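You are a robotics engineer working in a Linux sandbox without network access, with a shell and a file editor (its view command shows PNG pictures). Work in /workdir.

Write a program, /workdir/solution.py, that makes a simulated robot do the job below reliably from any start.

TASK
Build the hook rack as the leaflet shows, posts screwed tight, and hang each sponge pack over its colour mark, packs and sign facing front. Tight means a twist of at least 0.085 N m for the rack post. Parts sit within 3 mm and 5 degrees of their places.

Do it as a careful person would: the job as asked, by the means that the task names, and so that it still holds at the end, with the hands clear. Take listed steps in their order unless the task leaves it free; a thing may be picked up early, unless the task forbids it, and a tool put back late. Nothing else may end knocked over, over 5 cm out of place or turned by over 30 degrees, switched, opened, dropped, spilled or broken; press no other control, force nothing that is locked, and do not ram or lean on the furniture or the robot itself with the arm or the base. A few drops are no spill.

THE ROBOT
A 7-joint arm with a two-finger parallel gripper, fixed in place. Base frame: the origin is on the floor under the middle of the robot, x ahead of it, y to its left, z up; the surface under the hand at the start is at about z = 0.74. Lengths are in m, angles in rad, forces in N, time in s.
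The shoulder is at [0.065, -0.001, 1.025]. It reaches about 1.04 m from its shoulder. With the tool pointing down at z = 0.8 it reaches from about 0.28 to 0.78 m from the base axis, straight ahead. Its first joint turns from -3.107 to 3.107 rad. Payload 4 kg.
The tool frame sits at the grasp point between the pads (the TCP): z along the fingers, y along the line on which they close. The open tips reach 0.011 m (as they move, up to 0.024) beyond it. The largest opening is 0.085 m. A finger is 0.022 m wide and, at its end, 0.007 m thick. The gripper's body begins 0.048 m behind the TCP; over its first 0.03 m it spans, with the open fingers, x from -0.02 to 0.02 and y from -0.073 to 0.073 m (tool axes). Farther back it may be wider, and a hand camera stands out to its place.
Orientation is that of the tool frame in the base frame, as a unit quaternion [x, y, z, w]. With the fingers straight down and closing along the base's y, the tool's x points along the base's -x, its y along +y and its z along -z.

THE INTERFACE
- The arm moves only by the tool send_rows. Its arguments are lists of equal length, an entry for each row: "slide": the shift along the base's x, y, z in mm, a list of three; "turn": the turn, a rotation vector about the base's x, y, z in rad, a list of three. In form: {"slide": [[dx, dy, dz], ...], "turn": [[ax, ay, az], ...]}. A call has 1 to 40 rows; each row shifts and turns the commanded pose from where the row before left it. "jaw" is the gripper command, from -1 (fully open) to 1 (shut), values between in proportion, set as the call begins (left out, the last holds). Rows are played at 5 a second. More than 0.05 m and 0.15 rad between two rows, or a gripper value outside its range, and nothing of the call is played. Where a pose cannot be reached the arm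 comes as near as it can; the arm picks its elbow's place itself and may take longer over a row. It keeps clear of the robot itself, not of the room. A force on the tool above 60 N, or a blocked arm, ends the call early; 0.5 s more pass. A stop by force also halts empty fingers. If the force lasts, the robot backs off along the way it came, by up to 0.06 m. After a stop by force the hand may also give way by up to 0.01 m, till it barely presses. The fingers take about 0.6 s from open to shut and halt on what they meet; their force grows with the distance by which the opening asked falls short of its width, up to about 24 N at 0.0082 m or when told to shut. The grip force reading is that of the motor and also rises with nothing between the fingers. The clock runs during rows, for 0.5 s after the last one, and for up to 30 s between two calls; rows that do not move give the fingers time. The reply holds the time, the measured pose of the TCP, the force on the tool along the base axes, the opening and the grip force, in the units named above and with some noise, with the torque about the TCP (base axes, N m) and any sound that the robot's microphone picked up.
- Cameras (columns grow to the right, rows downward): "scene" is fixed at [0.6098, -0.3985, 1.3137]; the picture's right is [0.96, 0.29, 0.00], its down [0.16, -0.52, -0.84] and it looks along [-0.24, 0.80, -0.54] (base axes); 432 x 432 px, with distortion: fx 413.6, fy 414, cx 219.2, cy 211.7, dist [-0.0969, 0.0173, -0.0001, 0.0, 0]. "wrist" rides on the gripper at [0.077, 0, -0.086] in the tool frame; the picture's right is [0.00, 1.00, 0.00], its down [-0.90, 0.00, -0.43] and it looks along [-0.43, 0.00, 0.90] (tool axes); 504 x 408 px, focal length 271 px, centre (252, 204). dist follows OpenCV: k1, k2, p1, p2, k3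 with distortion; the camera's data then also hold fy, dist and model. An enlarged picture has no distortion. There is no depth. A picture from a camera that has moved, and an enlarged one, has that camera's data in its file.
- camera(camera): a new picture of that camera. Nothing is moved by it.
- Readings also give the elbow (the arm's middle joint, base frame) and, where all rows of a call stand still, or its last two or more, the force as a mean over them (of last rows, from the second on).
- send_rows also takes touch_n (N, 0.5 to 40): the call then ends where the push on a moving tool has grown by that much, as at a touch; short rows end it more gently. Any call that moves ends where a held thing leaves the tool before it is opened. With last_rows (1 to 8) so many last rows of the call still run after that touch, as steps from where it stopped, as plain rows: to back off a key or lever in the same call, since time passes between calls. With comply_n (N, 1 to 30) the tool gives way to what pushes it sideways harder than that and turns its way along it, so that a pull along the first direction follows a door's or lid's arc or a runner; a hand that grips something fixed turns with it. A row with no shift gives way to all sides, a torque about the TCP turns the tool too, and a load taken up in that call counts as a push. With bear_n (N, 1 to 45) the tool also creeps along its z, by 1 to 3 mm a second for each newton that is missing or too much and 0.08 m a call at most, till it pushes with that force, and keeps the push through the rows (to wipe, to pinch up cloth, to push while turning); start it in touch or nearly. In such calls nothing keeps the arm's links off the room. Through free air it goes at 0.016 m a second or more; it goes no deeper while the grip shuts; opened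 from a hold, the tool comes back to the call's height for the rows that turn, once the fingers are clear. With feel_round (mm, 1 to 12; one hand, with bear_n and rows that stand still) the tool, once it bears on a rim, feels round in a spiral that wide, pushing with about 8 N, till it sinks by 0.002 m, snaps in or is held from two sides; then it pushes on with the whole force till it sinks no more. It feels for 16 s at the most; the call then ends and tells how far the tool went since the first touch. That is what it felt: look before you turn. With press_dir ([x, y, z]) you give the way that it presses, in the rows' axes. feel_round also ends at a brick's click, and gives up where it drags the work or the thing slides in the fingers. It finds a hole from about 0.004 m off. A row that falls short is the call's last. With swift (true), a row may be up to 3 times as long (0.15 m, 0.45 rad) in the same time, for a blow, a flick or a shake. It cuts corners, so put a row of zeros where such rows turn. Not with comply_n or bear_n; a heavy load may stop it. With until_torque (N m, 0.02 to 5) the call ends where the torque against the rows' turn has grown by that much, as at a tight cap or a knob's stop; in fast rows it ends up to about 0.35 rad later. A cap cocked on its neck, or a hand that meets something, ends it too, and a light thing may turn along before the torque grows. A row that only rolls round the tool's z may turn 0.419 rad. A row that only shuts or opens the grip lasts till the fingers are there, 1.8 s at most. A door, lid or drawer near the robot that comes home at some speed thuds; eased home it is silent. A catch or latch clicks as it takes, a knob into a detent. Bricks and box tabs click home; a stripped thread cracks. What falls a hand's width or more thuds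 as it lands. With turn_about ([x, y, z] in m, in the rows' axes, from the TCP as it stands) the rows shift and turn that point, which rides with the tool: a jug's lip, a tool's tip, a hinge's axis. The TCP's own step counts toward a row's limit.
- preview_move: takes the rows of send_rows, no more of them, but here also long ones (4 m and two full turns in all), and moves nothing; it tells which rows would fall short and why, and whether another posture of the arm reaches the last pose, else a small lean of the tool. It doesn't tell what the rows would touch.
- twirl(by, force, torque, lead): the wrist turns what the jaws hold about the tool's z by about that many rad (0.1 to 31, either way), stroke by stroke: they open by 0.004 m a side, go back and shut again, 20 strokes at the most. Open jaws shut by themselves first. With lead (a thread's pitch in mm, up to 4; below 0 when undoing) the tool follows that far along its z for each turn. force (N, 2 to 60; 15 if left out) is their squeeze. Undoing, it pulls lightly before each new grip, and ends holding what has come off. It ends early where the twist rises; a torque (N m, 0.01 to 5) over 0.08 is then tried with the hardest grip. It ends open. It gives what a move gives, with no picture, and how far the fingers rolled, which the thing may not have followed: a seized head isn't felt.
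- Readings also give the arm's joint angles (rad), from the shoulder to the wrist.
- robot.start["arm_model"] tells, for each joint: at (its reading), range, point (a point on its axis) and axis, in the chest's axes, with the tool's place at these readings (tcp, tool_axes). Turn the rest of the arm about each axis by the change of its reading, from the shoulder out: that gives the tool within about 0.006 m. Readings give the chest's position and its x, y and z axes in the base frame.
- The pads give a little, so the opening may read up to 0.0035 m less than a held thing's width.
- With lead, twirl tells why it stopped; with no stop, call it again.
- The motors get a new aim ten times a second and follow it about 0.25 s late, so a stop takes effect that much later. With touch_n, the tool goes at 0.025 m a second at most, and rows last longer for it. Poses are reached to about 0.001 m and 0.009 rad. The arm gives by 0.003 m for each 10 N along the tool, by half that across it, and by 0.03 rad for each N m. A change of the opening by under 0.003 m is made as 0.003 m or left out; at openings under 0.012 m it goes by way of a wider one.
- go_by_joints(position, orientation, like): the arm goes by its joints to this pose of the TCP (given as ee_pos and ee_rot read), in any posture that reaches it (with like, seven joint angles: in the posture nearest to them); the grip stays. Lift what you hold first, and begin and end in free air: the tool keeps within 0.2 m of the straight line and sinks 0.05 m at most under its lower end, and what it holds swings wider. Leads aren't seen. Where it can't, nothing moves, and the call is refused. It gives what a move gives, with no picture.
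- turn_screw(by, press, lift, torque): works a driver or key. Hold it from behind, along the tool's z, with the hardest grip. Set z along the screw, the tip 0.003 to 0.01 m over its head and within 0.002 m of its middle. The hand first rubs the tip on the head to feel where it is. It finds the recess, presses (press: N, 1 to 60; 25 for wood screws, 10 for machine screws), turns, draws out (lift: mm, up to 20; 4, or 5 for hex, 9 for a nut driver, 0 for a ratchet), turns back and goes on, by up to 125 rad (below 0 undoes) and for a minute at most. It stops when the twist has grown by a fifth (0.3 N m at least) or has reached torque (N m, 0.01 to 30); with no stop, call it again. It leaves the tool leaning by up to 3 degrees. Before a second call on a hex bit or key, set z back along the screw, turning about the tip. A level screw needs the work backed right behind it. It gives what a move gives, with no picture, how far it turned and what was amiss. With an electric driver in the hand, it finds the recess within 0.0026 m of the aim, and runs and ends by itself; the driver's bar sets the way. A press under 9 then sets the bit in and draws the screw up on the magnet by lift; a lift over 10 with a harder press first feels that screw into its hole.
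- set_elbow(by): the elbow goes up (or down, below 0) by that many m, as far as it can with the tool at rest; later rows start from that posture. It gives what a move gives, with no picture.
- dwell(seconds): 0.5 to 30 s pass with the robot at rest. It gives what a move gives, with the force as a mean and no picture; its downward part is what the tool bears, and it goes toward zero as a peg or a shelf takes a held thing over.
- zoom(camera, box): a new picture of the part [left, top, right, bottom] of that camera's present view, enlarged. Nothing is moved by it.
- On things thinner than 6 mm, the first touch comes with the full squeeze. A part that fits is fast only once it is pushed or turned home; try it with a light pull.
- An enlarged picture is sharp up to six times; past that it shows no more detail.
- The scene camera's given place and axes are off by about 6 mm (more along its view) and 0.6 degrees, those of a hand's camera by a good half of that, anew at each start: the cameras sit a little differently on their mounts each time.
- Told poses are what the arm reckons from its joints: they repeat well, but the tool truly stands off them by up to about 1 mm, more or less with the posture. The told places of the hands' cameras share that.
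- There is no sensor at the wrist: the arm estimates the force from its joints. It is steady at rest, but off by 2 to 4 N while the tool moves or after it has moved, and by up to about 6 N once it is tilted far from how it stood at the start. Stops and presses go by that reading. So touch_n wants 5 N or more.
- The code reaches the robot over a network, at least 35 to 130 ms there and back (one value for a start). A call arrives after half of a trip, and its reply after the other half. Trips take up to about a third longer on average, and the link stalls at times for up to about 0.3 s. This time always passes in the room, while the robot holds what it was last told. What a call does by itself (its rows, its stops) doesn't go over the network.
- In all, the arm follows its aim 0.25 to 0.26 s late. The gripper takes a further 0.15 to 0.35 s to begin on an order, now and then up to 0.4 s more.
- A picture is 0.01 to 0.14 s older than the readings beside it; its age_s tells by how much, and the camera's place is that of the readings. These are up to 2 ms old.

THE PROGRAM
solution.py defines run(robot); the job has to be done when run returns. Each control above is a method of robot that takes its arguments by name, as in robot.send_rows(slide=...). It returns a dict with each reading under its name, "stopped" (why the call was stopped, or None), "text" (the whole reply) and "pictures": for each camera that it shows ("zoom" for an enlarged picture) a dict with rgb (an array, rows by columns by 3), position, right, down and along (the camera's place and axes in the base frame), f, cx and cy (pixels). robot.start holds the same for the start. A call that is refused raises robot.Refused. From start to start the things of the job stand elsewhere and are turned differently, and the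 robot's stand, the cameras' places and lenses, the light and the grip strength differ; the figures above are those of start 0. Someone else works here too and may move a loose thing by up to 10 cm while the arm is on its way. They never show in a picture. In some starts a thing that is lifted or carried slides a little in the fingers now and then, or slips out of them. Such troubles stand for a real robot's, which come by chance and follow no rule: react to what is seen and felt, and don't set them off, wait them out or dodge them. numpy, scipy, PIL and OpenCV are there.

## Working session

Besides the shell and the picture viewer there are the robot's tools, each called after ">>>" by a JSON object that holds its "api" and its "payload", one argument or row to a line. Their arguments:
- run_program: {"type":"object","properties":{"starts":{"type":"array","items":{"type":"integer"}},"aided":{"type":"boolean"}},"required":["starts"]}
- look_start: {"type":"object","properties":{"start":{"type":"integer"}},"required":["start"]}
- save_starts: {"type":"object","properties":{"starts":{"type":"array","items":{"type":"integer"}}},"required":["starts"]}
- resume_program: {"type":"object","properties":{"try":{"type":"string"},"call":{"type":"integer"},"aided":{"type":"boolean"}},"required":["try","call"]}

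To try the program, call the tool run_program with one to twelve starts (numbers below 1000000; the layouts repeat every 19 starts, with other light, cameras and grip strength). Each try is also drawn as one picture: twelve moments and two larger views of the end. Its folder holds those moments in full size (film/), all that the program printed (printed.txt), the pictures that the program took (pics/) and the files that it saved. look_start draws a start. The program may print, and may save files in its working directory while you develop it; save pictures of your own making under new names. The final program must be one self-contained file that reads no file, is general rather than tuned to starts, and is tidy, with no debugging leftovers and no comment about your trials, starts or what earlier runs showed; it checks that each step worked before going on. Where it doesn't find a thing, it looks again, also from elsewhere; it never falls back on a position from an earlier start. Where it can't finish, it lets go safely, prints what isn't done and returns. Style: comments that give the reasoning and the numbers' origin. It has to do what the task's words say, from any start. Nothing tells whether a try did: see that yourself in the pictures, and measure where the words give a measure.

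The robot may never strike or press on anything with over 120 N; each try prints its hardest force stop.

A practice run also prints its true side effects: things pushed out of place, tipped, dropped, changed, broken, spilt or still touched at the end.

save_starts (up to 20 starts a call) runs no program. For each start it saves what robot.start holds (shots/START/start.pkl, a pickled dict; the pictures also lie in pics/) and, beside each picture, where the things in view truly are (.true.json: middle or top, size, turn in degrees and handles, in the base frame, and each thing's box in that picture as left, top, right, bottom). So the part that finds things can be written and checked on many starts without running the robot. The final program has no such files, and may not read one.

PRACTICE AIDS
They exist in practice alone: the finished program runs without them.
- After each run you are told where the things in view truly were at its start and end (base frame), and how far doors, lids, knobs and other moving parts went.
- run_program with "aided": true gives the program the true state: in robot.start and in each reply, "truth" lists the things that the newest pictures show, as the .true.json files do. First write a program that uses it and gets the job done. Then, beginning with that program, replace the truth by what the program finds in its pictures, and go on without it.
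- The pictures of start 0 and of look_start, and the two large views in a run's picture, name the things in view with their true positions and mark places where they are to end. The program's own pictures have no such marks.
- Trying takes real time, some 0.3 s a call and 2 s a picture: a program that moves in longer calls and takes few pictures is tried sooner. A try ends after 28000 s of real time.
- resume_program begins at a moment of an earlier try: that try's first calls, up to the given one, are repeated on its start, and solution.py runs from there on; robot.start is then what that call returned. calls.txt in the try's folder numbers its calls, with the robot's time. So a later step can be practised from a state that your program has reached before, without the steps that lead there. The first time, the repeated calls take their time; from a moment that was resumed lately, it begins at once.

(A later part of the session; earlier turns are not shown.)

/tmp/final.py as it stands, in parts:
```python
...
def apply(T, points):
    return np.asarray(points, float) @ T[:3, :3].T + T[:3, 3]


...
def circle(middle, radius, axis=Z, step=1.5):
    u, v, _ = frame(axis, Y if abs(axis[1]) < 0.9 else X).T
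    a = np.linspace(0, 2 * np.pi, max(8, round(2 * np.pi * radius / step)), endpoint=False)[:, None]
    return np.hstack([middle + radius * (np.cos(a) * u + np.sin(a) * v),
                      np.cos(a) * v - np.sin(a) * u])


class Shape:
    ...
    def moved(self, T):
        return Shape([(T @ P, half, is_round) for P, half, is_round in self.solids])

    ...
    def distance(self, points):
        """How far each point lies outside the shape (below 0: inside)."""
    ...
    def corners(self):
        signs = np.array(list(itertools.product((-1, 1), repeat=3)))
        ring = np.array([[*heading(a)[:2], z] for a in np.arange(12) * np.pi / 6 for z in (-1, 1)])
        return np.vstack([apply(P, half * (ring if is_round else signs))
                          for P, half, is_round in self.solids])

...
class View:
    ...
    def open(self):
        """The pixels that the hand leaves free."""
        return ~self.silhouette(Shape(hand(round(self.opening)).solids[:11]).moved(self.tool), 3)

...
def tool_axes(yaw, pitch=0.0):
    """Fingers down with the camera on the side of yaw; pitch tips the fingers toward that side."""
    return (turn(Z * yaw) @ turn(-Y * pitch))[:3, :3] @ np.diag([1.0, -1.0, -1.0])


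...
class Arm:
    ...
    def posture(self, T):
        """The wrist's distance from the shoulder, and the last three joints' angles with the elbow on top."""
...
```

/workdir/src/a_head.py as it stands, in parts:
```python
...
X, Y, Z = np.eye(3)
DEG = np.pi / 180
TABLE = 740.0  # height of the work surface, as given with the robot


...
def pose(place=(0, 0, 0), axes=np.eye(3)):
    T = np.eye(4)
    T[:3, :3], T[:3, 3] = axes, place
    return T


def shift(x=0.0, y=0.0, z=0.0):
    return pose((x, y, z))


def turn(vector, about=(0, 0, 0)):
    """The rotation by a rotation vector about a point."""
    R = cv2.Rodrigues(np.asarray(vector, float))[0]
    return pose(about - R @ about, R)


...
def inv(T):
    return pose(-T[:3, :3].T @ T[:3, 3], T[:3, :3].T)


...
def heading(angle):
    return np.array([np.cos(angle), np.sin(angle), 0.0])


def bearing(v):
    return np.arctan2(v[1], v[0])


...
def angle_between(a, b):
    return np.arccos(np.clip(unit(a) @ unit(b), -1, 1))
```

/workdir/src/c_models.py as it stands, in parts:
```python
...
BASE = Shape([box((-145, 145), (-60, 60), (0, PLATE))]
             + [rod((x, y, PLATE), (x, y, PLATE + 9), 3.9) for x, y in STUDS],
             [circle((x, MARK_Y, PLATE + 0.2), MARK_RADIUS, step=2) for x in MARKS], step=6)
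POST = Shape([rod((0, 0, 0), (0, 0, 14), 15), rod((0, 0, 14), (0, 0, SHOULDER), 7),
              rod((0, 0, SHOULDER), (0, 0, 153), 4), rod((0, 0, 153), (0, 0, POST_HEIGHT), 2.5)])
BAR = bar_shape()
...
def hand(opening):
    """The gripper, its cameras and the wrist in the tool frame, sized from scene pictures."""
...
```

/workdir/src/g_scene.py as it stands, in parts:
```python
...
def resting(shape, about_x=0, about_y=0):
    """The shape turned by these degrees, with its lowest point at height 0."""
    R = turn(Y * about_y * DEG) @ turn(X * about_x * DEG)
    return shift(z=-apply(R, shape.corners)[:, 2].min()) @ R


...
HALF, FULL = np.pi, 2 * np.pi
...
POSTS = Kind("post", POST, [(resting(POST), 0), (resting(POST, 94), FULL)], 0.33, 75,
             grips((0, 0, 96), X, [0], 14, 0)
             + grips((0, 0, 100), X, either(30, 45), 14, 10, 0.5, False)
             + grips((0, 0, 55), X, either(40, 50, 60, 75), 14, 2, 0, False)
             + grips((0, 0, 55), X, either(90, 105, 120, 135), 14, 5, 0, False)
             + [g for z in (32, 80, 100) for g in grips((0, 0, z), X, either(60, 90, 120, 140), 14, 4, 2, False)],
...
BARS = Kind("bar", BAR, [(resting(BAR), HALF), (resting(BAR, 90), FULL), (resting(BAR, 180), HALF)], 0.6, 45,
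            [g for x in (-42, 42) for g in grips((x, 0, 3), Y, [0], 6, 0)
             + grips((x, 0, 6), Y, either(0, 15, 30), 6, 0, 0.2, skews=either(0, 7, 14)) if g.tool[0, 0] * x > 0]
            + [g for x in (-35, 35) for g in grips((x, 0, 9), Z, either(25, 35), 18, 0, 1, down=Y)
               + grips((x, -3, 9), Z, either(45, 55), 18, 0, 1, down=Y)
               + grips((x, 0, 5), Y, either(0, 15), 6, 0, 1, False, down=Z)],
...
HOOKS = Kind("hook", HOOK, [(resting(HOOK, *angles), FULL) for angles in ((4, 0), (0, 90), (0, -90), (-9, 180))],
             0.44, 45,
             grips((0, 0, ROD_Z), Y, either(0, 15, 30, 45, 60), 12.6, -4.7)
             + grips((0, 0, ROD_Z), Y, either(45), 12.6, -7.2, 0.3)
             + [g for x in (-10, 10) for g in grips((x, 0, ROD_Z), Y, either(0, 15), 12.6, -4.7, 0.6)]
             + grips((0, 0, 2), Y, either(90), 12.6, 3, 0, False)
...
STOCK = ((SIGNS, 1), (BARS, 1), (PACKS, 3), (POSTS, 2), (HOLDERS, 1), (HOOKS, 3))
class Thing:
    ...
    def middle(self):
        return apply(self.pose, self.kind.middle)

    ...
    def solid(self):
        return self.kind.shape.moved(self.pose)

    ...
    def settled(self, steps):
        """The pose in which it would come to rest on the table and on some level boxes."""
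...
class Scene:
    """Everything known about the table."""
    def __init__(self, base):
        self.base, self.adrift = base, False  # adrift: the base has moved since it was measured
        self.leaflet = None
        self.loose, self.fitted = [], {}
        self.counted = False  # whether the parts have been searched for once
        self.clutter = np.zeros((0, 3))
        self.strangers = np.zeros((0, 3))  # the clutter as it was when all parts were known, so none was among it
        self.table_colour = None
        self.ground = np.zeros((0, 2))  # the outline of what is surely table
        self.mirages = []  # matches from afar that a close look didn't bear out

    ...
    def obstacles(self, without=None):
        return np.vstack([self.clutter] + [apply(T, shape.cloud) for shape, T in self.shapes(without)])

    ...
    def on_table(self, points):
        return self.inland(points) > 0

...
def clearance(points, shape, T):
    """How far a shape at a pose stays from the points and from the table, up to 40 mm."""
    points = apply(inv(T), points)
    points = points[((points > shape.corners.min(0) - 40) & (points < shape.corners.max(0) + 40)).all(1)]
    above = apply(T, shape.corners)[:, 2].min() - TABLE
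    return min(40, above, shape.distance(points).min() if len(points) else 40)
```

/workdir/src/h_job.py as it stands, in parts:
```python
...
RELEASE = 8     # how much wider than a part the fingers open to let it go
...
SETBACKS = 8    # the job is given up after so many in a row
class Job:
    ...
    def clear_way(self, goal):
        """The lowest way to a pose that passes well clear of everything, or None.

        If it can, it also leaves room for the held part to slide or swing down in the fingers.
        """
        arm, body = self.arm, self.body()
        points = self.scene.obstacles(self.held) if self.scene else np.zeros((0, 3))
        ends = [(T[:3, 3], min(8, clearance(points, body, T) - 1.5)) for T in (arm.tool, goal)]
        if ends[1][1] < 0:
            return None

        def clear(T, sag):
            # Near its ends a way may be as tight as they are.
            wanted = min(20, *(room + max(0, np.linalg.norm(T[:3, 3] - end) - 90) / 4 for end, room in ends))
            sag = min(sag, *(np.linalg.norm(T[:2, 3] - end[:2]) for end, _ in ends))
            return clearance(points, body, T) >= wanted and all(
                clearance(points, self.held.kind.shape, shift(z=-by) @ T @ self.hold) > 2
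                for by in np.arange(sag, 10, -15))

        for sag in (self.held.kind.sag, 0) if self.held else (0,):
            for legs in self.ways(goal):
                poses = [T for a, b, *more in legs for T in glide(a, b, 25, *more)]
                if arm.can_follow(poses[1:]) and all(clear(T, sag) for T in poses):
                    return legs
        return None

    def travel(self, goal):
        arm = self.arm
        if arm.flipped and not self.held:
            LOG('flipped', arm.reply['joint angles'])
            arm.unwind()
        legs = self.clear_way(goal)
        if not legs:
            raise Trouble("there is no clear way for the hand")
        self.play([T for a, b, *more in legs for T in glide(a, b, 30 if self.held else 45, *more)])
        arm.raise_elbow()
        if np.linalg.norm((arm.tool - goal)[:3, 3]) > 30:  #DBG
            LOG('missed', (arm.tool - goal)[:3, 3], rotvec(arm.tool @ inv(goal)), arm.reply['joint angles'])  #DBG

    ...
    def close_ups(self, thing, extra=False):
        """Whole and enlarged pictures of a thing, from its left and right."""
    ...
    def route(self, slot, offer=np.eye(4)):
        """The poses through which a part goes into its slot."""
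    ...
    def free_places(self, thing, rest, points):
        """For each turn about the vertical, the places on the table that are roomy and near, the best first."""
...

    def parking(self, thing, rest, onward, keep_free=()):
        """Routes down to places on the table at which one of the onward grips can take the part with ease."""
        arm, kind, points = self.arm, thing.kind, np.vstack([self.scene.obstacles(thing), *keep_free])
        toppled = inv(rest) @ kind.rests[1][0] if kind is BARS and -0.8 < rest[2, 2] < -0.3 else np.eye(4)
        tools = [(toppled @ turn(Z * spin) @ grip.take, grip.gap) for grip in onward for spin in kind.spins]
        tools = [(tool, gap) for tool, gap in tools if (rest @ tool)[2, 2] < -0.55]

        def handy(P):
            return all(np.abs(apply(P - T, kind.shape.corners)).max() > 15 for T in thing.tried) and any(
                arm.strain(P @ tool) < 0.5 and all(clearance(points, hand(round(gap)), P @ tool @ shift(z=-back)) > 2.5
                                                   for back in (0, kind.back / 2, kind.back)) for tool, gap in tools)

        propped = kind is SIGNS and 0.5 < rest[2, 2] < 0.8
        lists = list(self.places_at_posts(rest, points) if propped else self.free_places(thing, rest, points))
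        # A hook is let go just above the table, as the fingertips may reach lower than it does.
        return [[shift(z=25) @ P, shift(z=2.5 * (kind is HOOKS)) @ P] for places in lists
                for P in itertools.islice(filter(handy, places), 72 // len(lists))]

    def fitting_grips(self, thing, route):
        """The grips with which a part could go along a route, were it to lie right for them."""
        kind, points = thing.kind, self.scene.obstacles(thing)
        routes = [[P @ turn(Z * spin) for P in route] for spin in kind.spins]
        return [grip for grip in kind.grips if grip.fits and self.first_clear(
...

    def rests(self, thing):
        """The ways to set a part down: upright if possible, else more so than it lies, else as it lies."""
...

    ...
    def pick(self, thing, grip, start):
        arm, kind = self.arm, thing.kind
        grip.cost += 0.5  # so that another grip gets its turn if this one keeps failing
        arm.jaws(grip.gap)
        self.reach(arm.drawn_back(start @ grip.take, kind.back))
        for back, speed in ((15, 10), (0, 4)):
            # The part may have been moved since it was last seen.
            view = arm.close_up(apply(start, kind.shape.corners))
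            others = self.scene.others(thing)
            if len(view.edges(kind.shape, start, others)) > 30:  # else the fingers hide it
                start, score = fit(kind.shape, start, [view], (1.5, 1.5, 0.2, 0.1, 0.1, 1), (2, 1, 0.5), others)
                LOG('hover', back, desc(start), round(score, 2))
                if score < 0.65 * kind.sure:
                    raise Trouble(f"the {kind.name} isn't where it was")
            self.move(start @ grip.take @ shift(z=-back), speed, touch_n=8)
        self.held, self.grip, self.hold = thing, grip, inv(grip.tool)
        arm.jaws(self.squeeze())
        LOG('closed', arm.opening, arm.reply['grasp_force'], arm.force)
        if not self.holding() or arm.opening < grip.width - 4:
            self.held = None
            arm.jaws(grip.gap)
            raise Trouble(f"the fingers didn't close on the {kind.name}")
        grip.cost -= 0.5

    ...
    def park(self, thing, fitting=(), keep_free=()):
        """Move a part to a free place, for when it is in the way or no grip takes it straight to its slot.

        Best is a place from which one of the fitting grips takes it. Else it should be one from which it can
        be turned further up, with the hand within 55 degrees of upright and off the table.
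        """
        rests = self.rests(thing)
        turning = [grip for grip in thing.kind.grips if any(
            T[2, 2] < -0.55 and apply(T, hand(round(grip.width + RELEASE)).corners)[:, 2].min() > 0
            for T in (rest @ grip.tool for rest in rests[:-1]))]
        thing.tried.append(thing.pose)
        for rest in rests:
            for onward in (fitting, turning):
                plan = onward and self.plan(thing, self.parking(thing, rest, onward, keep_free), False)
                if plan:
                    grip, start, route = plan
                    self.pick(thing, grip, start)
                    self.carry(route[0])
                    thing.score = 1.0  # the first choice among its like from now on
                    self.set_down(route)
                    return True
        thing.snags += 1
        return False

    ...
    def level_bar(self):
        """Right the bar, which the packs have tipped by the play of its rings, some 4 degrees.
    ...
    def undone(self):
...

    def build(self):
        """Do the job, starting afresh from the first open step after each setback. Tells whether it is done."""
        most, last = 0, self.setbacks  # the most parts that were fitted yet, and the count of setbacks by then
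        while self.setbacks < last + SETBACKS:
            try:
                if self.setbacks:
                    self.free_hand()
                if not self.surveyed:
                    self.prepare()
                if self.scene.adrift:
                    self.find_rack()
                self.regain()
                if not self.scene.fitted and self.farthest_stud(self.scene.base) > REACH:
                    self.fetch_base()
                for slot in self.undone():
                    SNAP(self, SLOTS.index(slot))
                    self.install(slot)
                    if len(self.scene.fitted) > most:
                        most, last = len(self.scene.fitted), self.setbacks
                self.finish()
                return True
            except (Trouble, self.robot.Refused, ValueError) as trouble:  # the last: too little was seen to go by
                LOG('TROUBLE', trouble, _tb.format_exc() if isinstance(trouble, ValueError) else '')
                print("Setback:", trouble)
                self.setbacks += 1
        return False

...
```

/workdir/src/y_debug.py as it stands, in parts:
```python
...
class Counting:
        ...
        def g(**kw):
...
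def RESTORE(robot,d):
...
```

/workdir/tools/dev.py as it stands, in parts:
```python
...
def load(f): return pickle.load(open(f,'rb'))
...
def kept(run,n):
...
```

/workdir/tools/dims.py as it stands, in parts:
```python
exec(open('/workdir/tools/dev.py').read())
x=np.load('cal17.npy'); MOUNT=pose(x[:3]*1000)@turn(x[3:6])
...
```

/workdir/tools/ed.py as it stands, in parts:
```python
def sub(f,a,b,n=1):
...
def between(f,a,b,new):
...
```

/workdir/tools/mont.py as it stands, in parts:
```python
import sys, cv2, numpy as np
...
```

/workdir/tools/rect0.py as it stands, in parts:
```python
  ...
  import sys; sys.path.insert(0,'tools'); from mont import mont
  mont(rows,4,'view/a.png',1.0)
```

```bash
cd /workdir; grep -v -E "elbow|twirl|hover" runs/035_start25/log.txt | sed 's/pack[0-9,:.]* //g; s/hook[0-9,:.-]*//g' | cut -c1-150 | grep -v "inf None" | sed -n '/CHECK left/,$p' | head -14; grep -v -E "elbow|twirl|hover" runs/035_start28/log.txt | grep -v -E "stock|close" | cut -c1-170 | sed -n '/INJECT/,$p' | head -12; cat > /tmp/v2.py <<'E'
exec(open('/workdir/tools/dev.py').read())
ims=[]
for a in sys.argv[1:]:
    run,n=a.split(':'); v=kept(run,int(n)); im=np.ascontiguousarray(cv2.resize(v.rgb[:,:,::-1],(504,408))); cv2.putText(im,a[9:],(5,20),0,0.7,(0,0,255),2); ims.append(im)
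while len(ims)%3: ims.append(ims[0]*0)
cv2.imwrite('view/a.png',np.vstack([np.hstack(ims[i:i+3]) for i in range(0,len(ims),3)]))
E
ls runs/035_start25 | grep -E "^v01[5-9]" | tr '\n' ' '; python3 /tmp/v2.py 035_start22:144 035_start22:150 035_start28:166 035_start28:172 035_start29:186 035_start29:189
```

```text
[154] CHECK left post [-0.02 -0.08  0.95] [-0.01  0.03 -0.27] 1.0 0.63 384.1
[154] SNAP 1 1 time 384.1
[160] close post [662.2 168.  755.4] yaw 81.2 z[ 0.99 -0.12 -0.08] 0.63 [-0.78  0.65  2.09]
[160] TROUBLE there is no way to grip the post 
[161] SNAP 1 2 time 411.1
[167] close post [662.3 168.1 755.1] yaw 81.2 z[ 0.99 -0.12 -0.08] 0.62 [ 0.07  0.08 -0.19]
[167] TROUBLE there is no way to grip the post 
[168] SNAP 1 3 time 435.6
[174] close post [662.3 168.1 755.7] yaw 81.2 z[ 0.99 -0.12 -0.08] 0.61 [-0.01 -0.    0.37]
[174] TROUBLE there is no way to grip the post 
[175] SNAP 1 4 time 458.9
[181] close post [662.5 168.  755.3] yaw 81.1 z[ 0.99 -0.12 -0.08] 0.61 [ 0.24 -0.11 -0.3 ]
[181] TROUBLE there is no way to grip the post 
[182] SNAP 1 5 time 483.3
[161] INJECT bar [ 43.  35. 207.]
[161] stopped [502.9 325.7 946.5] [-0.2 -0.2 -1.7] 18.1 test drop None
[161] TROUBLE the arm stopped: test drop 
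[282] SNAP 2 1 time 771.7
[804] TROUBLE no bar is to be found 
[882] SNAP 2 2 time 2151.0
[1455] TROUBLE no bar is to be found 
[1532] SNAP 2 3 time 3706.8
[2059] TROUBLE no bar is to be found 
[2135] SNAP 2 4 time 5125.8
[2660] TROUBLE no bar is to be found 
[2662] SNAP 99 5 time 6359.2
v0150.pkl v0151.pkl v0153.pkl v0154.pkl v0156.pkl v0157.pkl v0159.pkl v0160.pkl v0163.pkl v0164.pkl v0166.pkl v0167.pkl v0170.pkl v0171.pkl v0173.pkl v0174.pkl v0177.pkl v0178.pkl v0180.pkl v0181.pkl v0184.pkl v0185.pkl v0187.pkl v0188.pkl v0193.pkl 
```

View /workdir/view/a.png

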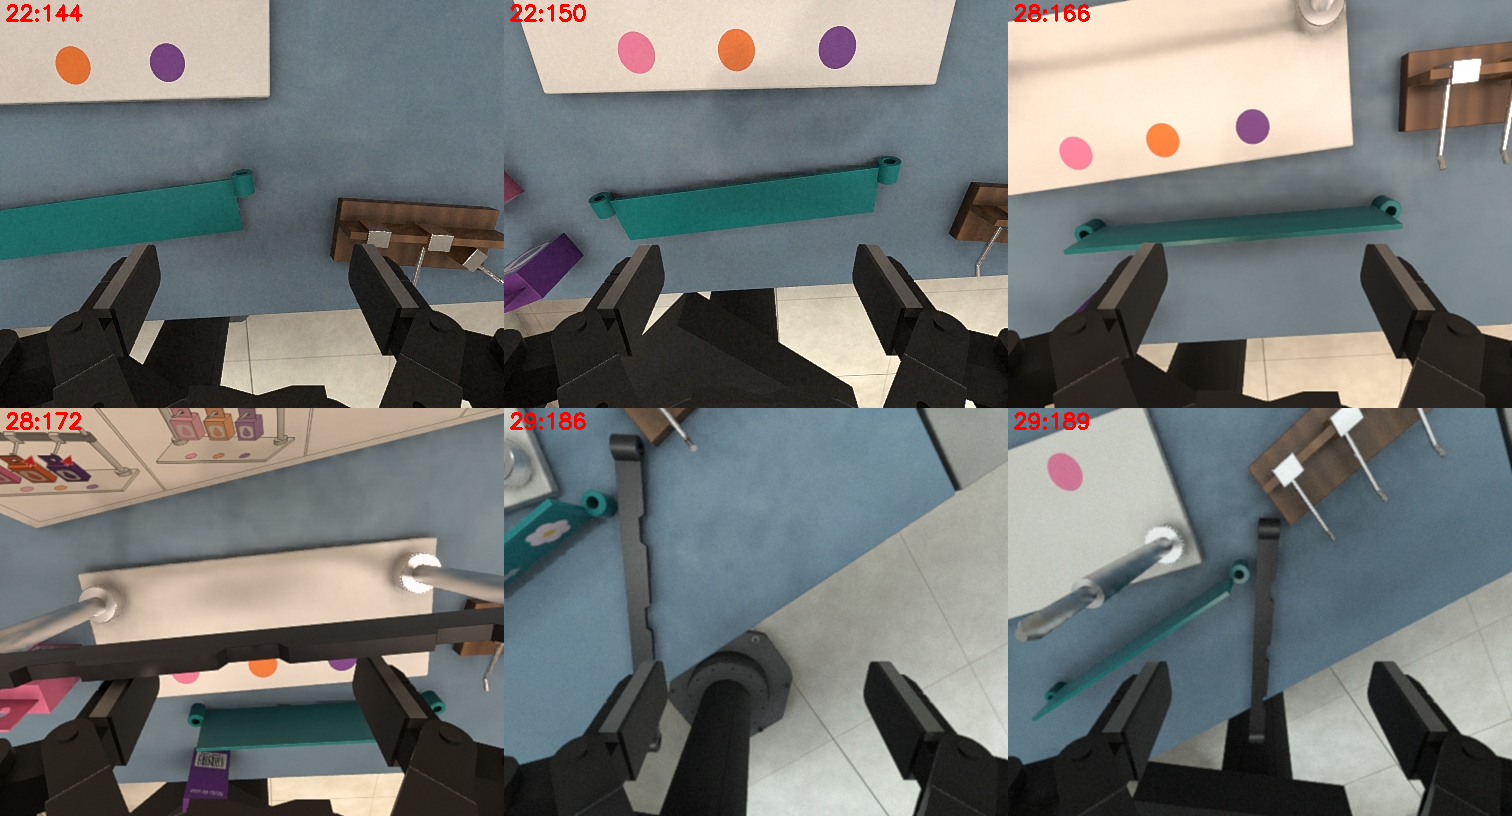

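```bash
cd /workdir; grep -v -E "elbow|twirl|hover|stock|hold" runs/035_start25/log.txt | cut -c1-190 | sed -n '1,34p'; echo; grep -v -E "elbow|twirl|hover|stock|hold" runs/035_start30/log.txt | cut -c1-190 | uniq -c | sed -n '1,36p'; python3 /tmp/v2.py 035_start25:156 035_start25:159 035_start25:160
```

```text
[24] mount [-0.46 -0.01  5.15] [-4.09 -4.57  3.23] [518.3 290.9 740. ] yaw -45.9 z[ 0. -0.  1.] 0.8077811083362622
[55] SNAP 0 0 time 62.8
[61] close post [662.4 167.9 755.1] yaw 83.0 z[ 0.99 -0.12 -0.08] 0.62 [ 0.03 -0.17 -0.66]
[61] plan post True inf None
[61] plan post False inf None
[61] plan post False inf None
[67] close post [671.9 113.9 754.8] yaw 94.5 z[ 0.99  0.08 -0.07] 0.68 [-0.19 -0.83 -0.86]
[67] plan post False inf None
[67] plan post False 3.57 (14, 30, array([ 0.  , -0.97,  0.26]), array([617.26,   0.  ,   0.79,  -0.1 ]), array([647.82,  -0.21,   1.11,   1.74]))
[74] closed 14.1 43.9 [0.3 1.1 5.1]
[78] INJECT post [ -8.  99. 101.]
[78] stopped [583.5 365.4 840.8] [ 1.8 -0.2  3.4] 25.5 test drop None
[78] TROUBLE the arm stopped: test drop 
[90] close post [612.2 322.2 734.5] yaw -145.8 z[-0.01 -0.    1.  ] 0.1 [ 0.87  0.31 -5.47]
[99] close post [614.2 314.1 755.6] yaw -151.2 z[-0.48  0.88 -0.08] 0.56 [1.88 0.66 0.08]
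[99] SNAP 0 1 time 168.0
[105] close post [614.2 314.  755.4] yaw -151.4 z[-0.47  0.88 -0.08] 0.58 [ 0.17  0.03 -0.13]
[105] plan post True inf None
[105] plan post False 3.68 (14, 30, array([ 0.  , -0.87, -0.5 ]), array([672.24,   0.59,   1.34,  -2.19]), array([467.64,  -1.28,   1.12,  -0.4 ]))
[112] closed 14.1 43.6 [-0.7  0.6  4.6]
[119] stopped [563.3  94.9 807.9] [0.4 3.  2. ] 14.1 stopped in row 15: the force on the tool changed by as much as was asked; the commanded po None
[128] close post [567.1 111.7 739.2] yaw 164.2 z[ 0. -0.  1.] 0.49 [-0.55 -0.65 -1.65]
[128] plan post True 0.01 (14, 30, array([ 0.,  0., -1.]), array([539.73,  -0.  ,   0.95,   0.03]), array([588.22,  -0.  ,   1.08,  -0.03]))
[135] closed 14.1 43.9 [-0.2 -0.5  2.9]
[142] rack [ 0.17  0.03 -0.37] 0.06 0.81 0.01
[143] stopped [456.2 404.8 876.8] [2.3 0.3 5.3] 13.6 stopped in row 13: the force on the tool changed by as much as was asked; the commanded po None
[143] short 5.01 4.94 [2.3 0.3 5.3] 13.6
[154] rack [-0.01 -0.13 -0.41] -0.1 0.72 0.0
[154] CHECK left post [-0.02 -0.08  0.95] [-0.01  0.03 -0.27] 1.0 0.63 384.1
[154] SNAP 1 1 time 384.1
[160] close post [662.2 168.  755.4] yaw 81.2 z[ 0.99 -0.12 -0.08] 0.63 [-0.78  0.65  2.09]
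[160] plan post True inf None
[160] plan post False inf None
[160] plan post False inf None

      1 [34] mount [-2.63  0.74 -4.05] [-3.76  2.17 -0.44] [482.9 440.  739.9] yaw -43.1 z[-0.  0.  1.] 0.8376919039833461
      1 [64] SNAP 0 0 time 80.0
      1 [70] close post [602.6 303.9 755.6] yaw 120.1 z[ 0.87  0.49 -0.08] 0.58 [-0.2  -0.37 -0.12]
      1 [70] plan post True inf None
      2 [70] plan post False inf None
      1 [76] close post [794.8 341.8 755.3] yaw -35.6 z[-0.58 -0.81 -0.08] 0.44 [ 0.54 -0.52 -1.82]
      1 [76] plan post False inf None
      1 [76] TROUBLE there is no way to grip the post 
      1 [77] SNAP 0 1 time 133.4
      1 [83] close post [602.5 304.  756.3] yaw 120.0 z[ 0.87  0.49 -0.08] 0.6 [-0.1   0.07  0.46]
      1 [83] plan post True inf None
      2 [83] plan post False inf None
      1 [89] close post [794.9 341.7 755.2] yaw -35.7 z[-0.58 -0.81 -0.07] 0.47 [-0.14  0.02  0.32]
      1 [89] plan post False inf None
      1 [89] plan post False 7.33 (14, 30, array([ 0., -1., -0.]), array([719.75,   0.26,   1.21,   0.36]), array([562.98,   0.1 ,   0.85,  -1.21]))
      1 [96] closed 13.700000000000001 33.2 [-0.1  0.7  0.6]
      1 [112] close post [588.5 239.7 756. ] yaw -123.2 z[-0.83  0.55 -0.1 ] 0.43 [ 2.11  1.97 -2.28]
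      1 [112] plan post True inf None
      1 [112] plan post False 4.41 (14, 30, array([ 0.  , -0.97, -0.26]), array([493.21,   0.65,   0.57,   1.3 ]), array([641.3 ,  -1.24,   1.52,   2.41]))
      1 [120] closed 13.700000000000001 32.9 [ 0.   0.5 -0.3]
      1 [124] INJECT post [-69. -19. 131.]
      1 [124] stopped [419.2 473.3 871. ] [1.  0.8 0.6] 26.1 test drop None
      1 [124] TROUBLE the arm stopped: test drop 
      1 [136] close post [410.8 484.6 733.2] yaw -129.3 z[-0.09 -0.16  0.98] 0.24 [-22.87   3.9   -8.06]
      1 [145] close post [451.3 438.8 767.4] yaw -134.8 z[-0.71  0.7  -0.08] 0.58 [ 0.07 -0.11  0.39]
      1 [145] SNAP 0 2 time 268.9
      1 [151] close post [451.3 439.  767.9] yaw -135.2 z[-0.71  0.69 -0.08] 0.55 [-0.09  0.1   0.42]
      1 [151] plan post True inf None
      1 [151] plan post False 3.17 (14, 30, array([ 0.  , -0.77, -0.64]), array([658.18,   0.69,   1.44,  -2.33]), array([465.12,  -1.18,   0.97,  -0.56]))
      1 [159] closed 13.700000000000001 32.8 [ 1.7 -0.3  0.3]
      1 [163] INJECT post [  53. -101.  140.]
      1 [163] stopped [452.4 329.7 879.5] [ 0.  -0.7  0.1] 26.1 test drop None
      1 [163] TROUBLE the arm stopped: test drop 
      1 [175] close post [456.6 348.2 739.7] yaw -162.9 z[-0. -0.  1.] 0.53 [ 8.09  2.09 -0.29]
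      1 [175] SNAP 0 3 time 328.3
      1 [181] close post [456.9 348.  739.1] yaw -162.6 z[-0. -0.  1.] 0.54 [ 0.16 -0.21 -0.59]
```

View /workdir/view/a.png

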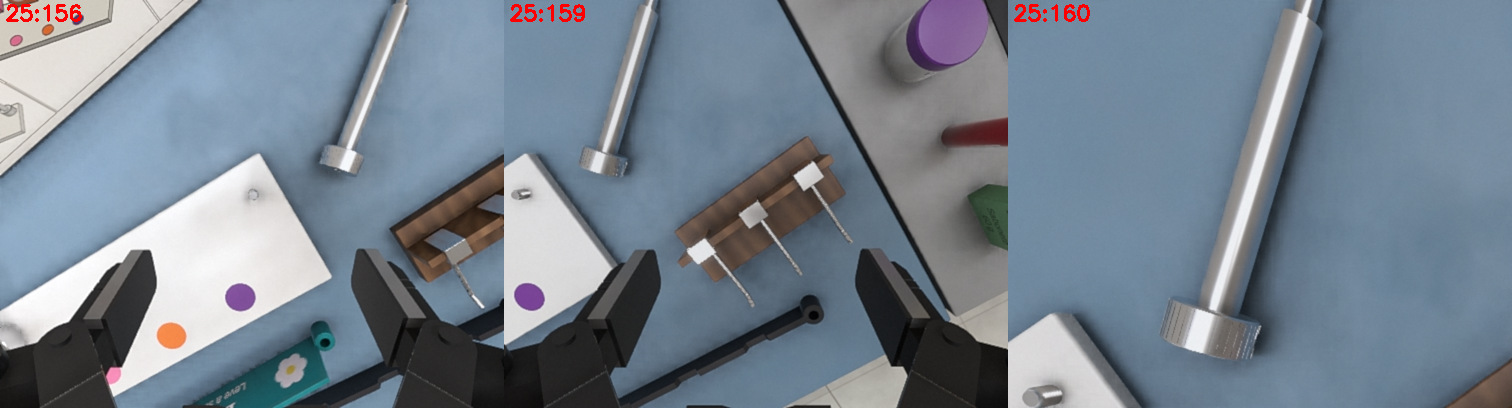

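```bash
cd /workdir; cat > /tmp/t4.py <<'E'
exec(open('/workdir/tools/dev.py').read())
ims=[]
for run,snap in (('035_start25','1_2'),('035_start30','0')):
    job=RESTORE(None,load(f'runs/{run}/snap{snap}.pkl')); s=job.scene
    thing=min((t for t in s.loose if t.kind is POSTS),key=lambda t:t.middle[0])
    slot=job.undone()[0]; route=job.route(slot)
    fitting=job.fitting_grips(thing,route); rests=job.rests(thing)
    turning=[grip for grip in thing.kind.grips if any(T[2,2]<-0.55 and apply(T,hand(round(grip.width+RELEASE)).corners)[:,2].min()>0 for T in (rest@grip.tool for rest in rests[:-1]))]
    print(run,len(fitting),sorted({(round(float(apply(g.tool,Z*20)[2])),round(float(np.degrees(np.arccos(-g.tool[2,2]))))) for g in turning}))
    pts=s.obstacles(thing)
    for rest in rests:
        print(' rest',rest[2,2].round(2),[len(l) for l in job.free_places(thing,rest,pts)],[len(job.parking(thing,rest,o)) for o in (fitting,turning)])
    im=np.full((900,900,3),255,np.uint8); q=lambda p:(int(800-p[1]),int(900-p[0]))
    for p in pts[::3]: cv2.circle(im,q(p),1,(90,90,90),-1)
    for p in apply(thing.pose,POST.cloud): cv2.circle(im,q(p),1,(0,0,255),-1)
    cv2.polylines(im,[np.array([q(p) for p in s.ground])],True,(0,160,0),2); cv2.circle(im,q((60,0)),8,(255,0,0),-1)
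    for r in (300,640): cv2.circle(im,q((60,0)),r,(255,0,0),1)
    for l in job.free_places(thing,rests[-1],pts):
        for P in l: cv2.arrowedLine(im,q(P[:3,3]),q(apply(P,Z*157)),(200,0,200),1,tipLength=.05)
    ims.append(cv2.resize(im,(700,700),interpolation=cv2.INTER_AREA))
cv2.imwrite('view/a.png',np.hstack(ims))
E
python3 /tmp/t4.py; cat tools/synth.py | head -60
```

```text
035_start25 4 [(57, 40), (57, 50), (95, 30), (96, 45), (100, 0)]
 rest 1.0 [21] [21, 21]
 rest -0.08 [1, 4, 4, 2, 1, 10, 2, 4, 3, 1, 3, 8] [0, 0]
035_start30 4 [(57, 40), (57, 50), (95, 30), (96, 45), (100, 0)]
 rest 1.0 [14] [14, 14]
 rest -0.07 [3, 1, 1, 1, 2, 3, 3, 3, 1, 0, 1, 2] [0, 2]
exec(open('/workdir/tools/dev.py').read())
_LOG=LOG
def LOG(*a): pass
def synth(s,flip=0):
    job=RESTORE(None,load('/workdir/runs/013_start0/snap0.pkl')); sc=job.scene; T={}
    for f in glob.glob(f'/workdir/shots/{s}/pics/*.true.json'):
        for t in json.load(open(f))['things']: T[(t['name'],tuple(t['centre']))]=t
    sc.loose=[]; sc.leaflet=None; cl=[np.zeros((0,3))]
    for t in T.values():
        c=1000*np.array(t['centre']); R=turn(Z*t.get('yaw',0)*DEG); n=t['name']
        K={'rack post':POSTS,'notched bar':BARS,'saddle hook':HOOKS,'hook rack sign':SIGNS,'hook holder':HOLDERS}.get(n,PACKS if 'sponge pack' in n else None)
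        if n=='hook rack base': sc.base=pose((*c[:2],TABLE))@R
        elif n=='hook rack leaflet': sc.leaflet=pose((*c[:2],TABLE))@R@shift(y=-96)
        elif K:
            if K is POSTS and c[2]<780: R=R@turn(Z*(90+180*flip)*DEG)@turn(X*94*DEG)
            if K is HOOKS: R=R@turn(X*t['tilt']*DEG)
            P=pose(c)@R@pose(-K.middle)
            if K is POSTS and c[2]<780: P=shift(z=TABLE-apply(P,POST.corners)[:,2].min())@P
            th=Thing(K,P)
            if K is PACKS: th.colour=job.mark_colours[['pink','orange','purple'].index(n.split()[0])]
            sc.loose.append(th)
        elif 'size' in t and 'flap' not in n and 'wall' not in n:
            h=500*np.array(t['size'])+8; cl.append(apply(pose(c)@R,Shape([box(*[(-x,x) for x in h])],step=5).cloud))
    if sc.leaflet is None: sc.leaflet=pose(sc.base[:3,3]+245*heading(38*DEG))@turn(Z*-52*DEG)@shift(y=-96)
    sc.clutter=np.vstack(cl); sc.ground=np.zeros((0,2)); sc.note_ground(apply(sc.leaflet,[(x,y,0) for x in range(-500,500,10) for y in range(-600,200,10)]))
    return job
def chain(job):
    out=[]; sc=job.scene
    for slot in job.undone():
        steps=''
        for _ in range(4):
            thing=job.candidates(slot)[0]
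            plan=job.plan(thing,[job.route(slot)],True)
            if plan: break
            for k,rest in enumerate(job.rests(thing)):
                p=job.plan(thing,job.parking(thing,rest,[g for g in thing.kind.grips if g.tool[2,2]<-.64]),False)
                if p: thing.pose=p[2][-1]; steps+='ul'[k]; break
            else: steps+='X'; break
        if plan:
            g=plan[0]; lean=np.degrees(np.arccos(-g.tool[2,2])); sk=not np.allclose(g.take,g.tool)
            steps+=f"{lean:.0f}"+'s'*sk+'t'*(g.gap-g.width<10)
        else: steps+='FAIL'
        sc.loose.remove(thing); sc.fitted[slot.name]=thing; thing.pose=job.route(slot)[-1]@(turn(X*3*DEG) if slot.kind is HOOKS else np.eye(4))
        out.append(steps)
    return out
if __name__=='__main__':
    for s in map(int,sys.argv[1:]):
        t=time.time(); job=synth(s%100,s//100); B=job.scene.base
        r=[round(np.linalg.norm((apply(B,(*p,0))-job.arm.shoulder)[:2])) for p in STUDS]
        print(s,r,round(bearing(B[:3,0])/DEG),*chain(job),f'({time.time()-t:.0f}s)',flush=True)
```

View /workdir/view/a.png

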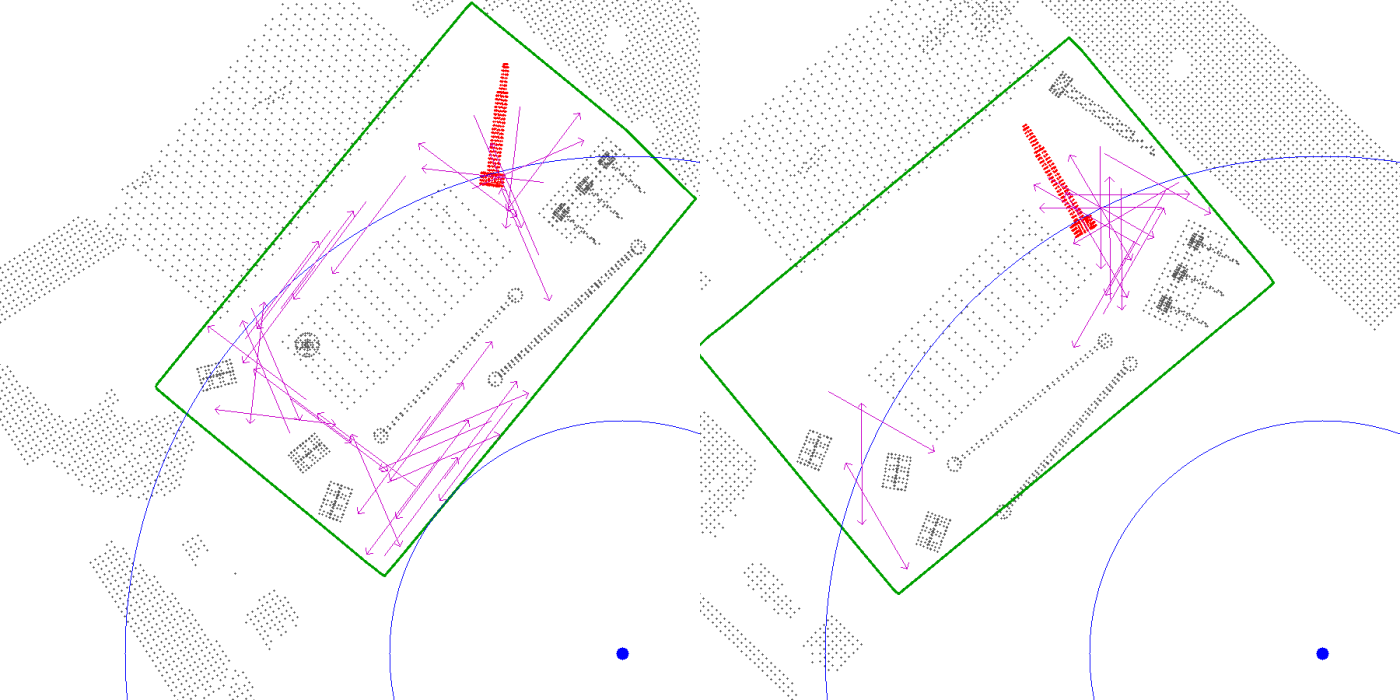

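```bash
cd /workdir; cat tools/drops.py; ls runs/*/snap0.pkl | sed 's/runs.//; s/.snap0.pkl//' | awk -F_start '{l=$2%19; a[l]=a[l]" "$1"_"$2} END{for(k in a) print k":"a[k]}' | sort -n
```

```text
__name__='x'
exec(open('/workdir/tools/synth.py').read())
class Dry(Job):
    def confirm(s,t,again): return True
    def pick(s,t,g,start): s.held,s.grip=t,g; s.trace.append(f"{t.kind.name[0]}{np.degrees(np.arccos(-(start@g.take)[2,2])):.0f}")
    def carry(s,P): pass
    def set_down(s,route):
        t=s.held; t.pose=route[-1]; s.trace[-1]+=f">{np.degrees(np.arccos(t.pose[2,2].clip(-1,1))):.0f}"
        if t.kind is BARS and -0.8<t.pose[2,2]<-0.3:
            t.pose=pose((*t.pose[:2,3],TABLE))@turn(Z*bearing(t.pose[:3,0]))@turn(Z*HALF*(t.pose[2,1]<0))@resting(BAR,90)
        s.held=None
    def push(s,t,way,inward,*a):
        start=inward[-1]
        s.trace.append(f"S{np.linalg.norm(way):.0f}/{np.degrees(np.arccos(-start[2,2])):.0f}"); P=pose(way)@t.pose; t.pose=P
        if (np.abs(apply(inv(s.scene.base),t.middle)[:2])>(145,60)).any(): t.pose=shift(z=TABLE-t.solid.corners[:,2].min())@P
        t.pose=t.settled(BASE.moved(s.scene.base).solids[:1]); s.trace[-1]+=str(apply(inv(s.scene.base),t.middle).round().astype(int).tolist()).replace(' ','')
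def attempt(job,slot,thing):
    for _ in range(6):
        route=job.route(slot); plan=job.plan(thing,[route],True)
        if plan: job.trace.append('fit'); return True
        cloud=thing.kind.shape.cloud[::4]
        if not (job.clear_round(np.vstack([apply(P,cloud) for P in route]),8,thing) or job.park(thing,job.fitting_grips(thing,route)) or job.clear_round(apply(thing.pose,cloud),60,thing) or (hasattr(job,'shove') and job.shove(thing))): return False
    return False
def case(seed,names):
    rng=np.random.default_rng(seed); job=synth(int(rng.integers(19))); job.__class__=Dry; job.trace=[]; sc=job.scene
    B=sc.base; far=job.farthest_stud(B)
    if far>REACH: sc.base=B=B@shift(y=-(far-REACH+25))
    idx=rng.choice([i for i,s in enumerate(SLOTS) if s.kind.name in names])
    for slot in SLOTS[:idx]:
        t=job.candidates(slot)[0]; sc.loose.remove(t); sc.fitted[slot.name]=t; t.pose=job.route(slot)[-1]@(turn(X*3*DEG) if slot.kind is HOOKS else np.eye(4))
    slot=SLOTS[idx]; t=job.candidates(slot)[0]; a=t.middle; b=apply(job.route(slot)[0 if t.kind is PACKS else -1],t.kind.middle); pts=sc.obstacles(t)
    for _ in range(300):
        u=np.clip(rng.uniform(-0.2,1.4),0,1); p=a+u*(b-a)+rng.normal(size=3)*(25+25*(t.kind is POSTS))
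        rest=t.kind.rests[rng.integers(1,len(t.kind.rests))][0]
        yaw=rng.uniform(0,FULL) if t.kind not in (BARS,SIGNS) else bearing(B[:3,0])+rng.normal()*0.15+HALF*rng.integers(2)
        rest=shift(*-apply(rest,t.kind.middle)[:2])@rest
        if t.kind is SIGNS and rng.random()<.5: rest=rest@turn(Z*HALF)
        P=pose((*p[:2],TABLE))@turn(Z*yaw)@rest; c=apply(inv(B),apply(P,t.kind.shape.corners))
        on=(np.abs(c[:,:2])<(145,60)).all(1)
        if on.all(): P=shift(z=PLATE)@P
        elif on.any(): continue
        if t.kind.shape.distance(apply(inv(shift(z=1.5)@P),pts)).min()>0.8 and sc.on_table(apply(P,t.kind.shape.corners)).all(): break
    t.pose=P
    return job,slot,t
if sys.argv[0].endswith('drops.py'):
    names=sys.argv[1].split(','); bad=0
    for seed in range(int(sys.argv[2]),int(sys.argv[3])):
        t0=time.time(); job,slot,t=case(seed,names); where=apply(inv(job.scene.base),t.middle).round().astype(int); tilt=np.degrees(np.arccos(t.pose[2,2]))
        ok=attempt(job,slot,t); bad+=not ok
        if not ok or len(sys.argv)>4 or any(x[0]=='S' for x in job.trace): print(seed,slot.name,where,round(tilt),*job.trace,'' if ok else 'FAIL',f'{time.time()-t0:.0f}s',flush=True)
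    print(names,'failed',bad)
0: 013_0 015_0 017_0 028_0 029_0
1: 013_1 017_1 031_1
2: 019_2 031_2
3: 013_3 014_3 015_3 025_3 035_22
4: 019_4 025_4 029_4 030_4
5: 013_5 016_5 017_5 031_5
6: 017_6 035_25
7: 019_7 035_26
8: 019_8 020_8 025_8 029_8
9: 019_9 025_9 035_28
10: 019_10 035_29
11: 020_11 025_11 035_30
12: 020_12 025_12
13: 020_13 028_13 029_13 030_13
14: 028_14
15: 020_15 028_15 029_15 030_15 031_15
16: 014_16 016_16 017_16
17: 016_17 017_17 028_17 029_17 030_17 031_17
18: 020_18 028_18
```

```bash
cd /workdir; cat > tools/plain.py <<'E'
"""plain.py RUN[:seed] ... : the planning of the whole job without a robot. A seed moves one thing by up to 10 cm."""
exec(open('/workdir/tools/dev.py').read())
_LOG=LOG
def LOG(*a): pass
def SNAP(*a): pass
class NoView:
    def edges(s,*a): return []
class DryArm(Arm):
    def play(s,poses,rest=2,**o):
        if poses:
            s.reply['joint angles'][6]=float(np.clip(np.unwrap([s.reply['joint angles'][6],*(s.posture(T)[3] for T in poses)])[-1],-3.05,3.05)); s.tool=poses[-1]
    def jaws(s,o): s.opening=max(o,s.job.grip.width) if s.job.held else o
    def picture(s): return NoView()
    def close_up(s,p): return NoView()
class Dry(Job):
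    def confirm(s,t,again): s.close_ups(t); t.strayed=False; t.score=max(t.score,t.kind.sure); return True
    def hunt(s,a): pass
    def measure_hold(s,in_rack=False): s.held.pose=s.arm.tool@s.hold
    def check(s,*a): return True
    def screw(s,P): return True
    def finish(s): s.level_bar()
    def find_rack(s): s.scene.base=s.goal; s.scene.adrift=False
    def clear_round(s,points,within,without=None):
        if within==12:
            A=np.column_stack([BASE.cloud,np.ones(len(points))]); s.goal=np.vstack([np.linalg.lstsq(A,points,rcond=None)[0].T,[0,0,0,1]])
        return Job.clear_round(s,points,within,without)
    def pick(s,t,g,start): Job.pick(s,t,g,start); s.trace.append(f"{t.kind.name[:2]}{np.degrees(np.arccos(min(1,-(start@g.take)[2,2]))):.0f}")
    def set_down(s,route):
        t=s.held; Job.set_down(s,route); t.pose=route[-1]; s.trace[-1]+=f">{np.degrees(np.arccos(t.pose[2,2].clip(-1,1))):.0f}"
        if t.kind is HOOKS: t.pose=shift(z=-2.5)@t.pose
        if t.kind is BARS and -0.8<t.pose[2,2]<-0.3:
            t.pose=pose((*t.pose[:2,3],TABLE))@turn(Z*bearing(t.pose[:3,0]))@turn(Z*HALF*(t.pose[2,1]<0))@resting(BAR,90)
    def push(s,t,way,inward,outward):
        Job.push(s,t,way,inward,outward); P=t.pose
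        s.trace.append(f"S{np.linalg.norm(way):.0f}")
        if (np.abs(apply(inv(s.scene.base),t.middle)[:2])>(145,60)).any(): t.pose=shift(z=TABLE-t.solid.corners[:,2].min())@P
        t.pose=t.settled(BASE.moved(s.scene.base).solids[:1])
Scene.remeasure_rack=lambda *a:None
def dry(run,snap='0'):
    job=RESTORE(None,load(f'/workdir/runs/{run}/snap{snap}.pkl')); job.__class__=Dry; a=job.arm; a.__class__=DryArm; a.job=job; job.trace=[]
    a.reply={'joint angles':[0,0,0,1.8,0,1,0],'time_s':0,'grasp_force':0}; a.opening=85; a.force=np.zeros(3)
    a.tool=pose(a.shoulder+430*heading(.8)+65*Z,tool_axes(.8,15*DEG))
    class R: Refused=KeyboardInterrupt
    job.robot=R
    for k,_ in STOCK:
        for g in k.holds: g.cost=g.__dict__.setdefault('cost0',g.cost)
    return job
def disturb(job,rng):
    sc=job.scene
    for _ in range(200):
        t=rng.choice([t for t in sc.loose if t.kind.holds and (t.kind is not HOOKS or t.middle[2]<752)]); d=rng.uniform(30,100)*heading(rng.uniform(0,7))
        P=pose(d)@turn(Z*rng.normal()*.3,t.middle)@t.pose
        if t.kind.shape.distance(apply(inv(P),sc.obstacles(t))).min()>12 and sc.on_table(apply(P,t.kind.shape.corners)).all(): t.pose=P; return t.kind.name
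def go(job,name):
    import io,contextlib
    global SETBACKS; SETBACKS=2
    t0=time.time(); o=io.StringIO()
    with contextlib.redirect_stdout(o): ok=job.build()
    print(name,*[x for x in job.trace if '>' in x or x[0]=='S'],o.getvalue().replace('Setback: ','').replace('\n','; '),'' if ok else 'FAIL',f'{time.time()-t0:.0f}s',flush=True)
ALL='029_start0 031_start1 031_start2 035_start22 030_start4 031_start5 035_start25 035_start26 029_start8 035_start28 035_start29 035_start30 025_start12 030_start13 028_start14 031_start15 017_start16 031_start17 028_start18'.split()
if sys.argv[0].endswith('plain.py'):
    for a in sys.argv[1:]:
        run,*more=a.split(':'); run,*snap=run.split('@'); job=dry(ALL[int(run)] if run.isdigit() else run,*snap)
        go(job,a+(' '+disturb(job,np.random.default_rng(int(more[0]))) if more else ''))
E
cat > /tmp/e6.py <<'E'
exec(open('/workdir/tools/ed.py').read())
H='src/h_job.py'
between(H,"        Best is a place from which one of the fitting grips","                if plan:\n                    grip, start, route = plan\n                    self.pick(thing, grip, start)\n                    self.carry",
'''        Best is a place from which one of the fitting grips takes it. Else it should be one from which it can
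        be turned further up, with the hand off the table and within 55 degrees of upright, or at worst 78.
        """
        rests = self.rests(thing)
        turning = [[grip for grip in thing.kind.grips if any(
            angle_between(T[:3, 2], -Z) < lean * DEG and clearance(NOTHING, hand(round(grip.width + RELEASE)), T) > 0
            for T in (shift(z=TABLE) @ rest @ grip.tool for rest in rests[:-1]))] for lean in (55, 78)]
        thing.tried.append(thing.pose)
        for strain, rest in itertools.product((0.5, 2.5), rests):
            for onward in (fitting, *turning):
                plan = onward and self.plan(thing, self.parking(thing, rest, onward, keep_free, strain), False)
''')
sub(H,'''    def parking(self, thing, rest, onward, keep_free=()):
        """Routes down to places on the table at which one of the onward grips can take the part with ease."""''',
'''    def parking(self, thing, rest, onward, keep_free=(), strain=0.5):
        """Routes down to places on the table at which one of the onward grips takes the part with little strain."""''')
sub(H,'''                arm.strain(P @ tool) < 0.5 and all(clearance(points, hand(round(gap)), P @ tool @ shift(z=-back)) > 2.5
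                                                   for back in (0, kind.back / 2, kind.back)) for tool, gap in tools)''',
'''                arm.strain(P @ tool) < strain and all(
                    clearance(points, hand(round(gap)), P @ tool @ shift(z=-back)) > 2.5
                    for back in (0, kind.back / 2, kind.back)) for tool, gap in tools)''')
sub(H,"if self.scene else np.zeros((0, 3))","if self.scene else NOTHING")
G='src/g_scene.py'
sub(G,"self.clutter = np.zeros((0, 3))","self.clutter = NOTHING")
sub(G,"self.strangers = np.zeros((0, 3))","self.strangers = NOTHING")
sub('src/a_head.py',"DEG = np.pi / 180\n","DEG = np.pi / 180\nNOTHING = np.zeros((0, 3))  # an empty set of points\n")
E
python3 /tmp/e6.py; grep -n -A24 "def park(" src/h_job.py; (python3 tools/plain.py 6 11 0 1 2 3 4 5 7 8 > /tmp/p1.txt 2>&1 &  python3 tools/plain.py 9 10 12 13 14 15 16 17 18 > /tmp/p2.txt 2>&1; wait); cat /tmp/p1.txt /tmp/p2.txt
```

```text
553:    def park(self, thing, fitting=(), keep_free=()):
554-        """Move a part to a free place, for when it is in the way or no grip takes it straight to its slot.
555-
556-        Best is a place from which one of the fitting grips takes it. Else it should be one from which it can
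557-        be turned further up, with the hand off the table and within 55 degrees of upright, or at worst 78.
558-        """
559-        rests = self.rests(thing)
560-        turning = [[grip for grip in thing.kind.grips if any(
561-            angle_between(T[:3, 2], -Z) < lean * DEG and clearance(NOTHING, hand(round(grip.width + RELEASE)), T) > 0
562-            for T in (shift(z=TABLE) @ rest @ grip.tool for rest in rests[:-1]))] for lean in (55, 78)]
563-        thing.tried.append(thing.pose)
564-        for strain, rest in itertools.product((0.5, 2.5), rests):
565-            for onward in (fitting, *turning):
566-                plan = onward and self.plan(thing, self.parking(thing, rest, onward, keep_free, strain), False)
567-                if plan:
568-                    grip, start, route = plan
569-                    self.pick(thing, grip, start)
570-                    self.carry(route[0])
571-                    thing.score = 1.0  # the first choice among its like from now on
572-                    self.set_down(route)
573-                    return True
574-        thing.snags += 1
575-        return False
576-
577-    def shoves(self, thing, points):
6 po11>94 po44>0 po11>94 po44>0   81s
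11 po4>94 po34>0 po24>0   62s
0 po44>0 ba15>179 ba1>179 ba1>179 ba1>179 ba1>179 ba1>179 ba1>179 ba1>179 ba1>179 ba1>179 ba1>179 ba1>179 no grip takes the bar to its place; no grip takes the bar to its place;  FAIL 159s
1 po15>0   27s
2 po30>0   18s
3   13s
4   13s
5 po30>0   17s
7   12s
8 po4>94 po44>0 po4>0   48s
9 po30>0   22s
10 po30>0   19s
12 po30>0 po10>95 po55>0   48s
13 po30>0 po4>0   32s
14 po30>0 po30>0   28s
15 po30>0   21s
16 po10>96 po56>0   107s
17 po30>0 po34>0 ho29>88 ho43>4   40s
18 po30>0 ho17>4   19s
```

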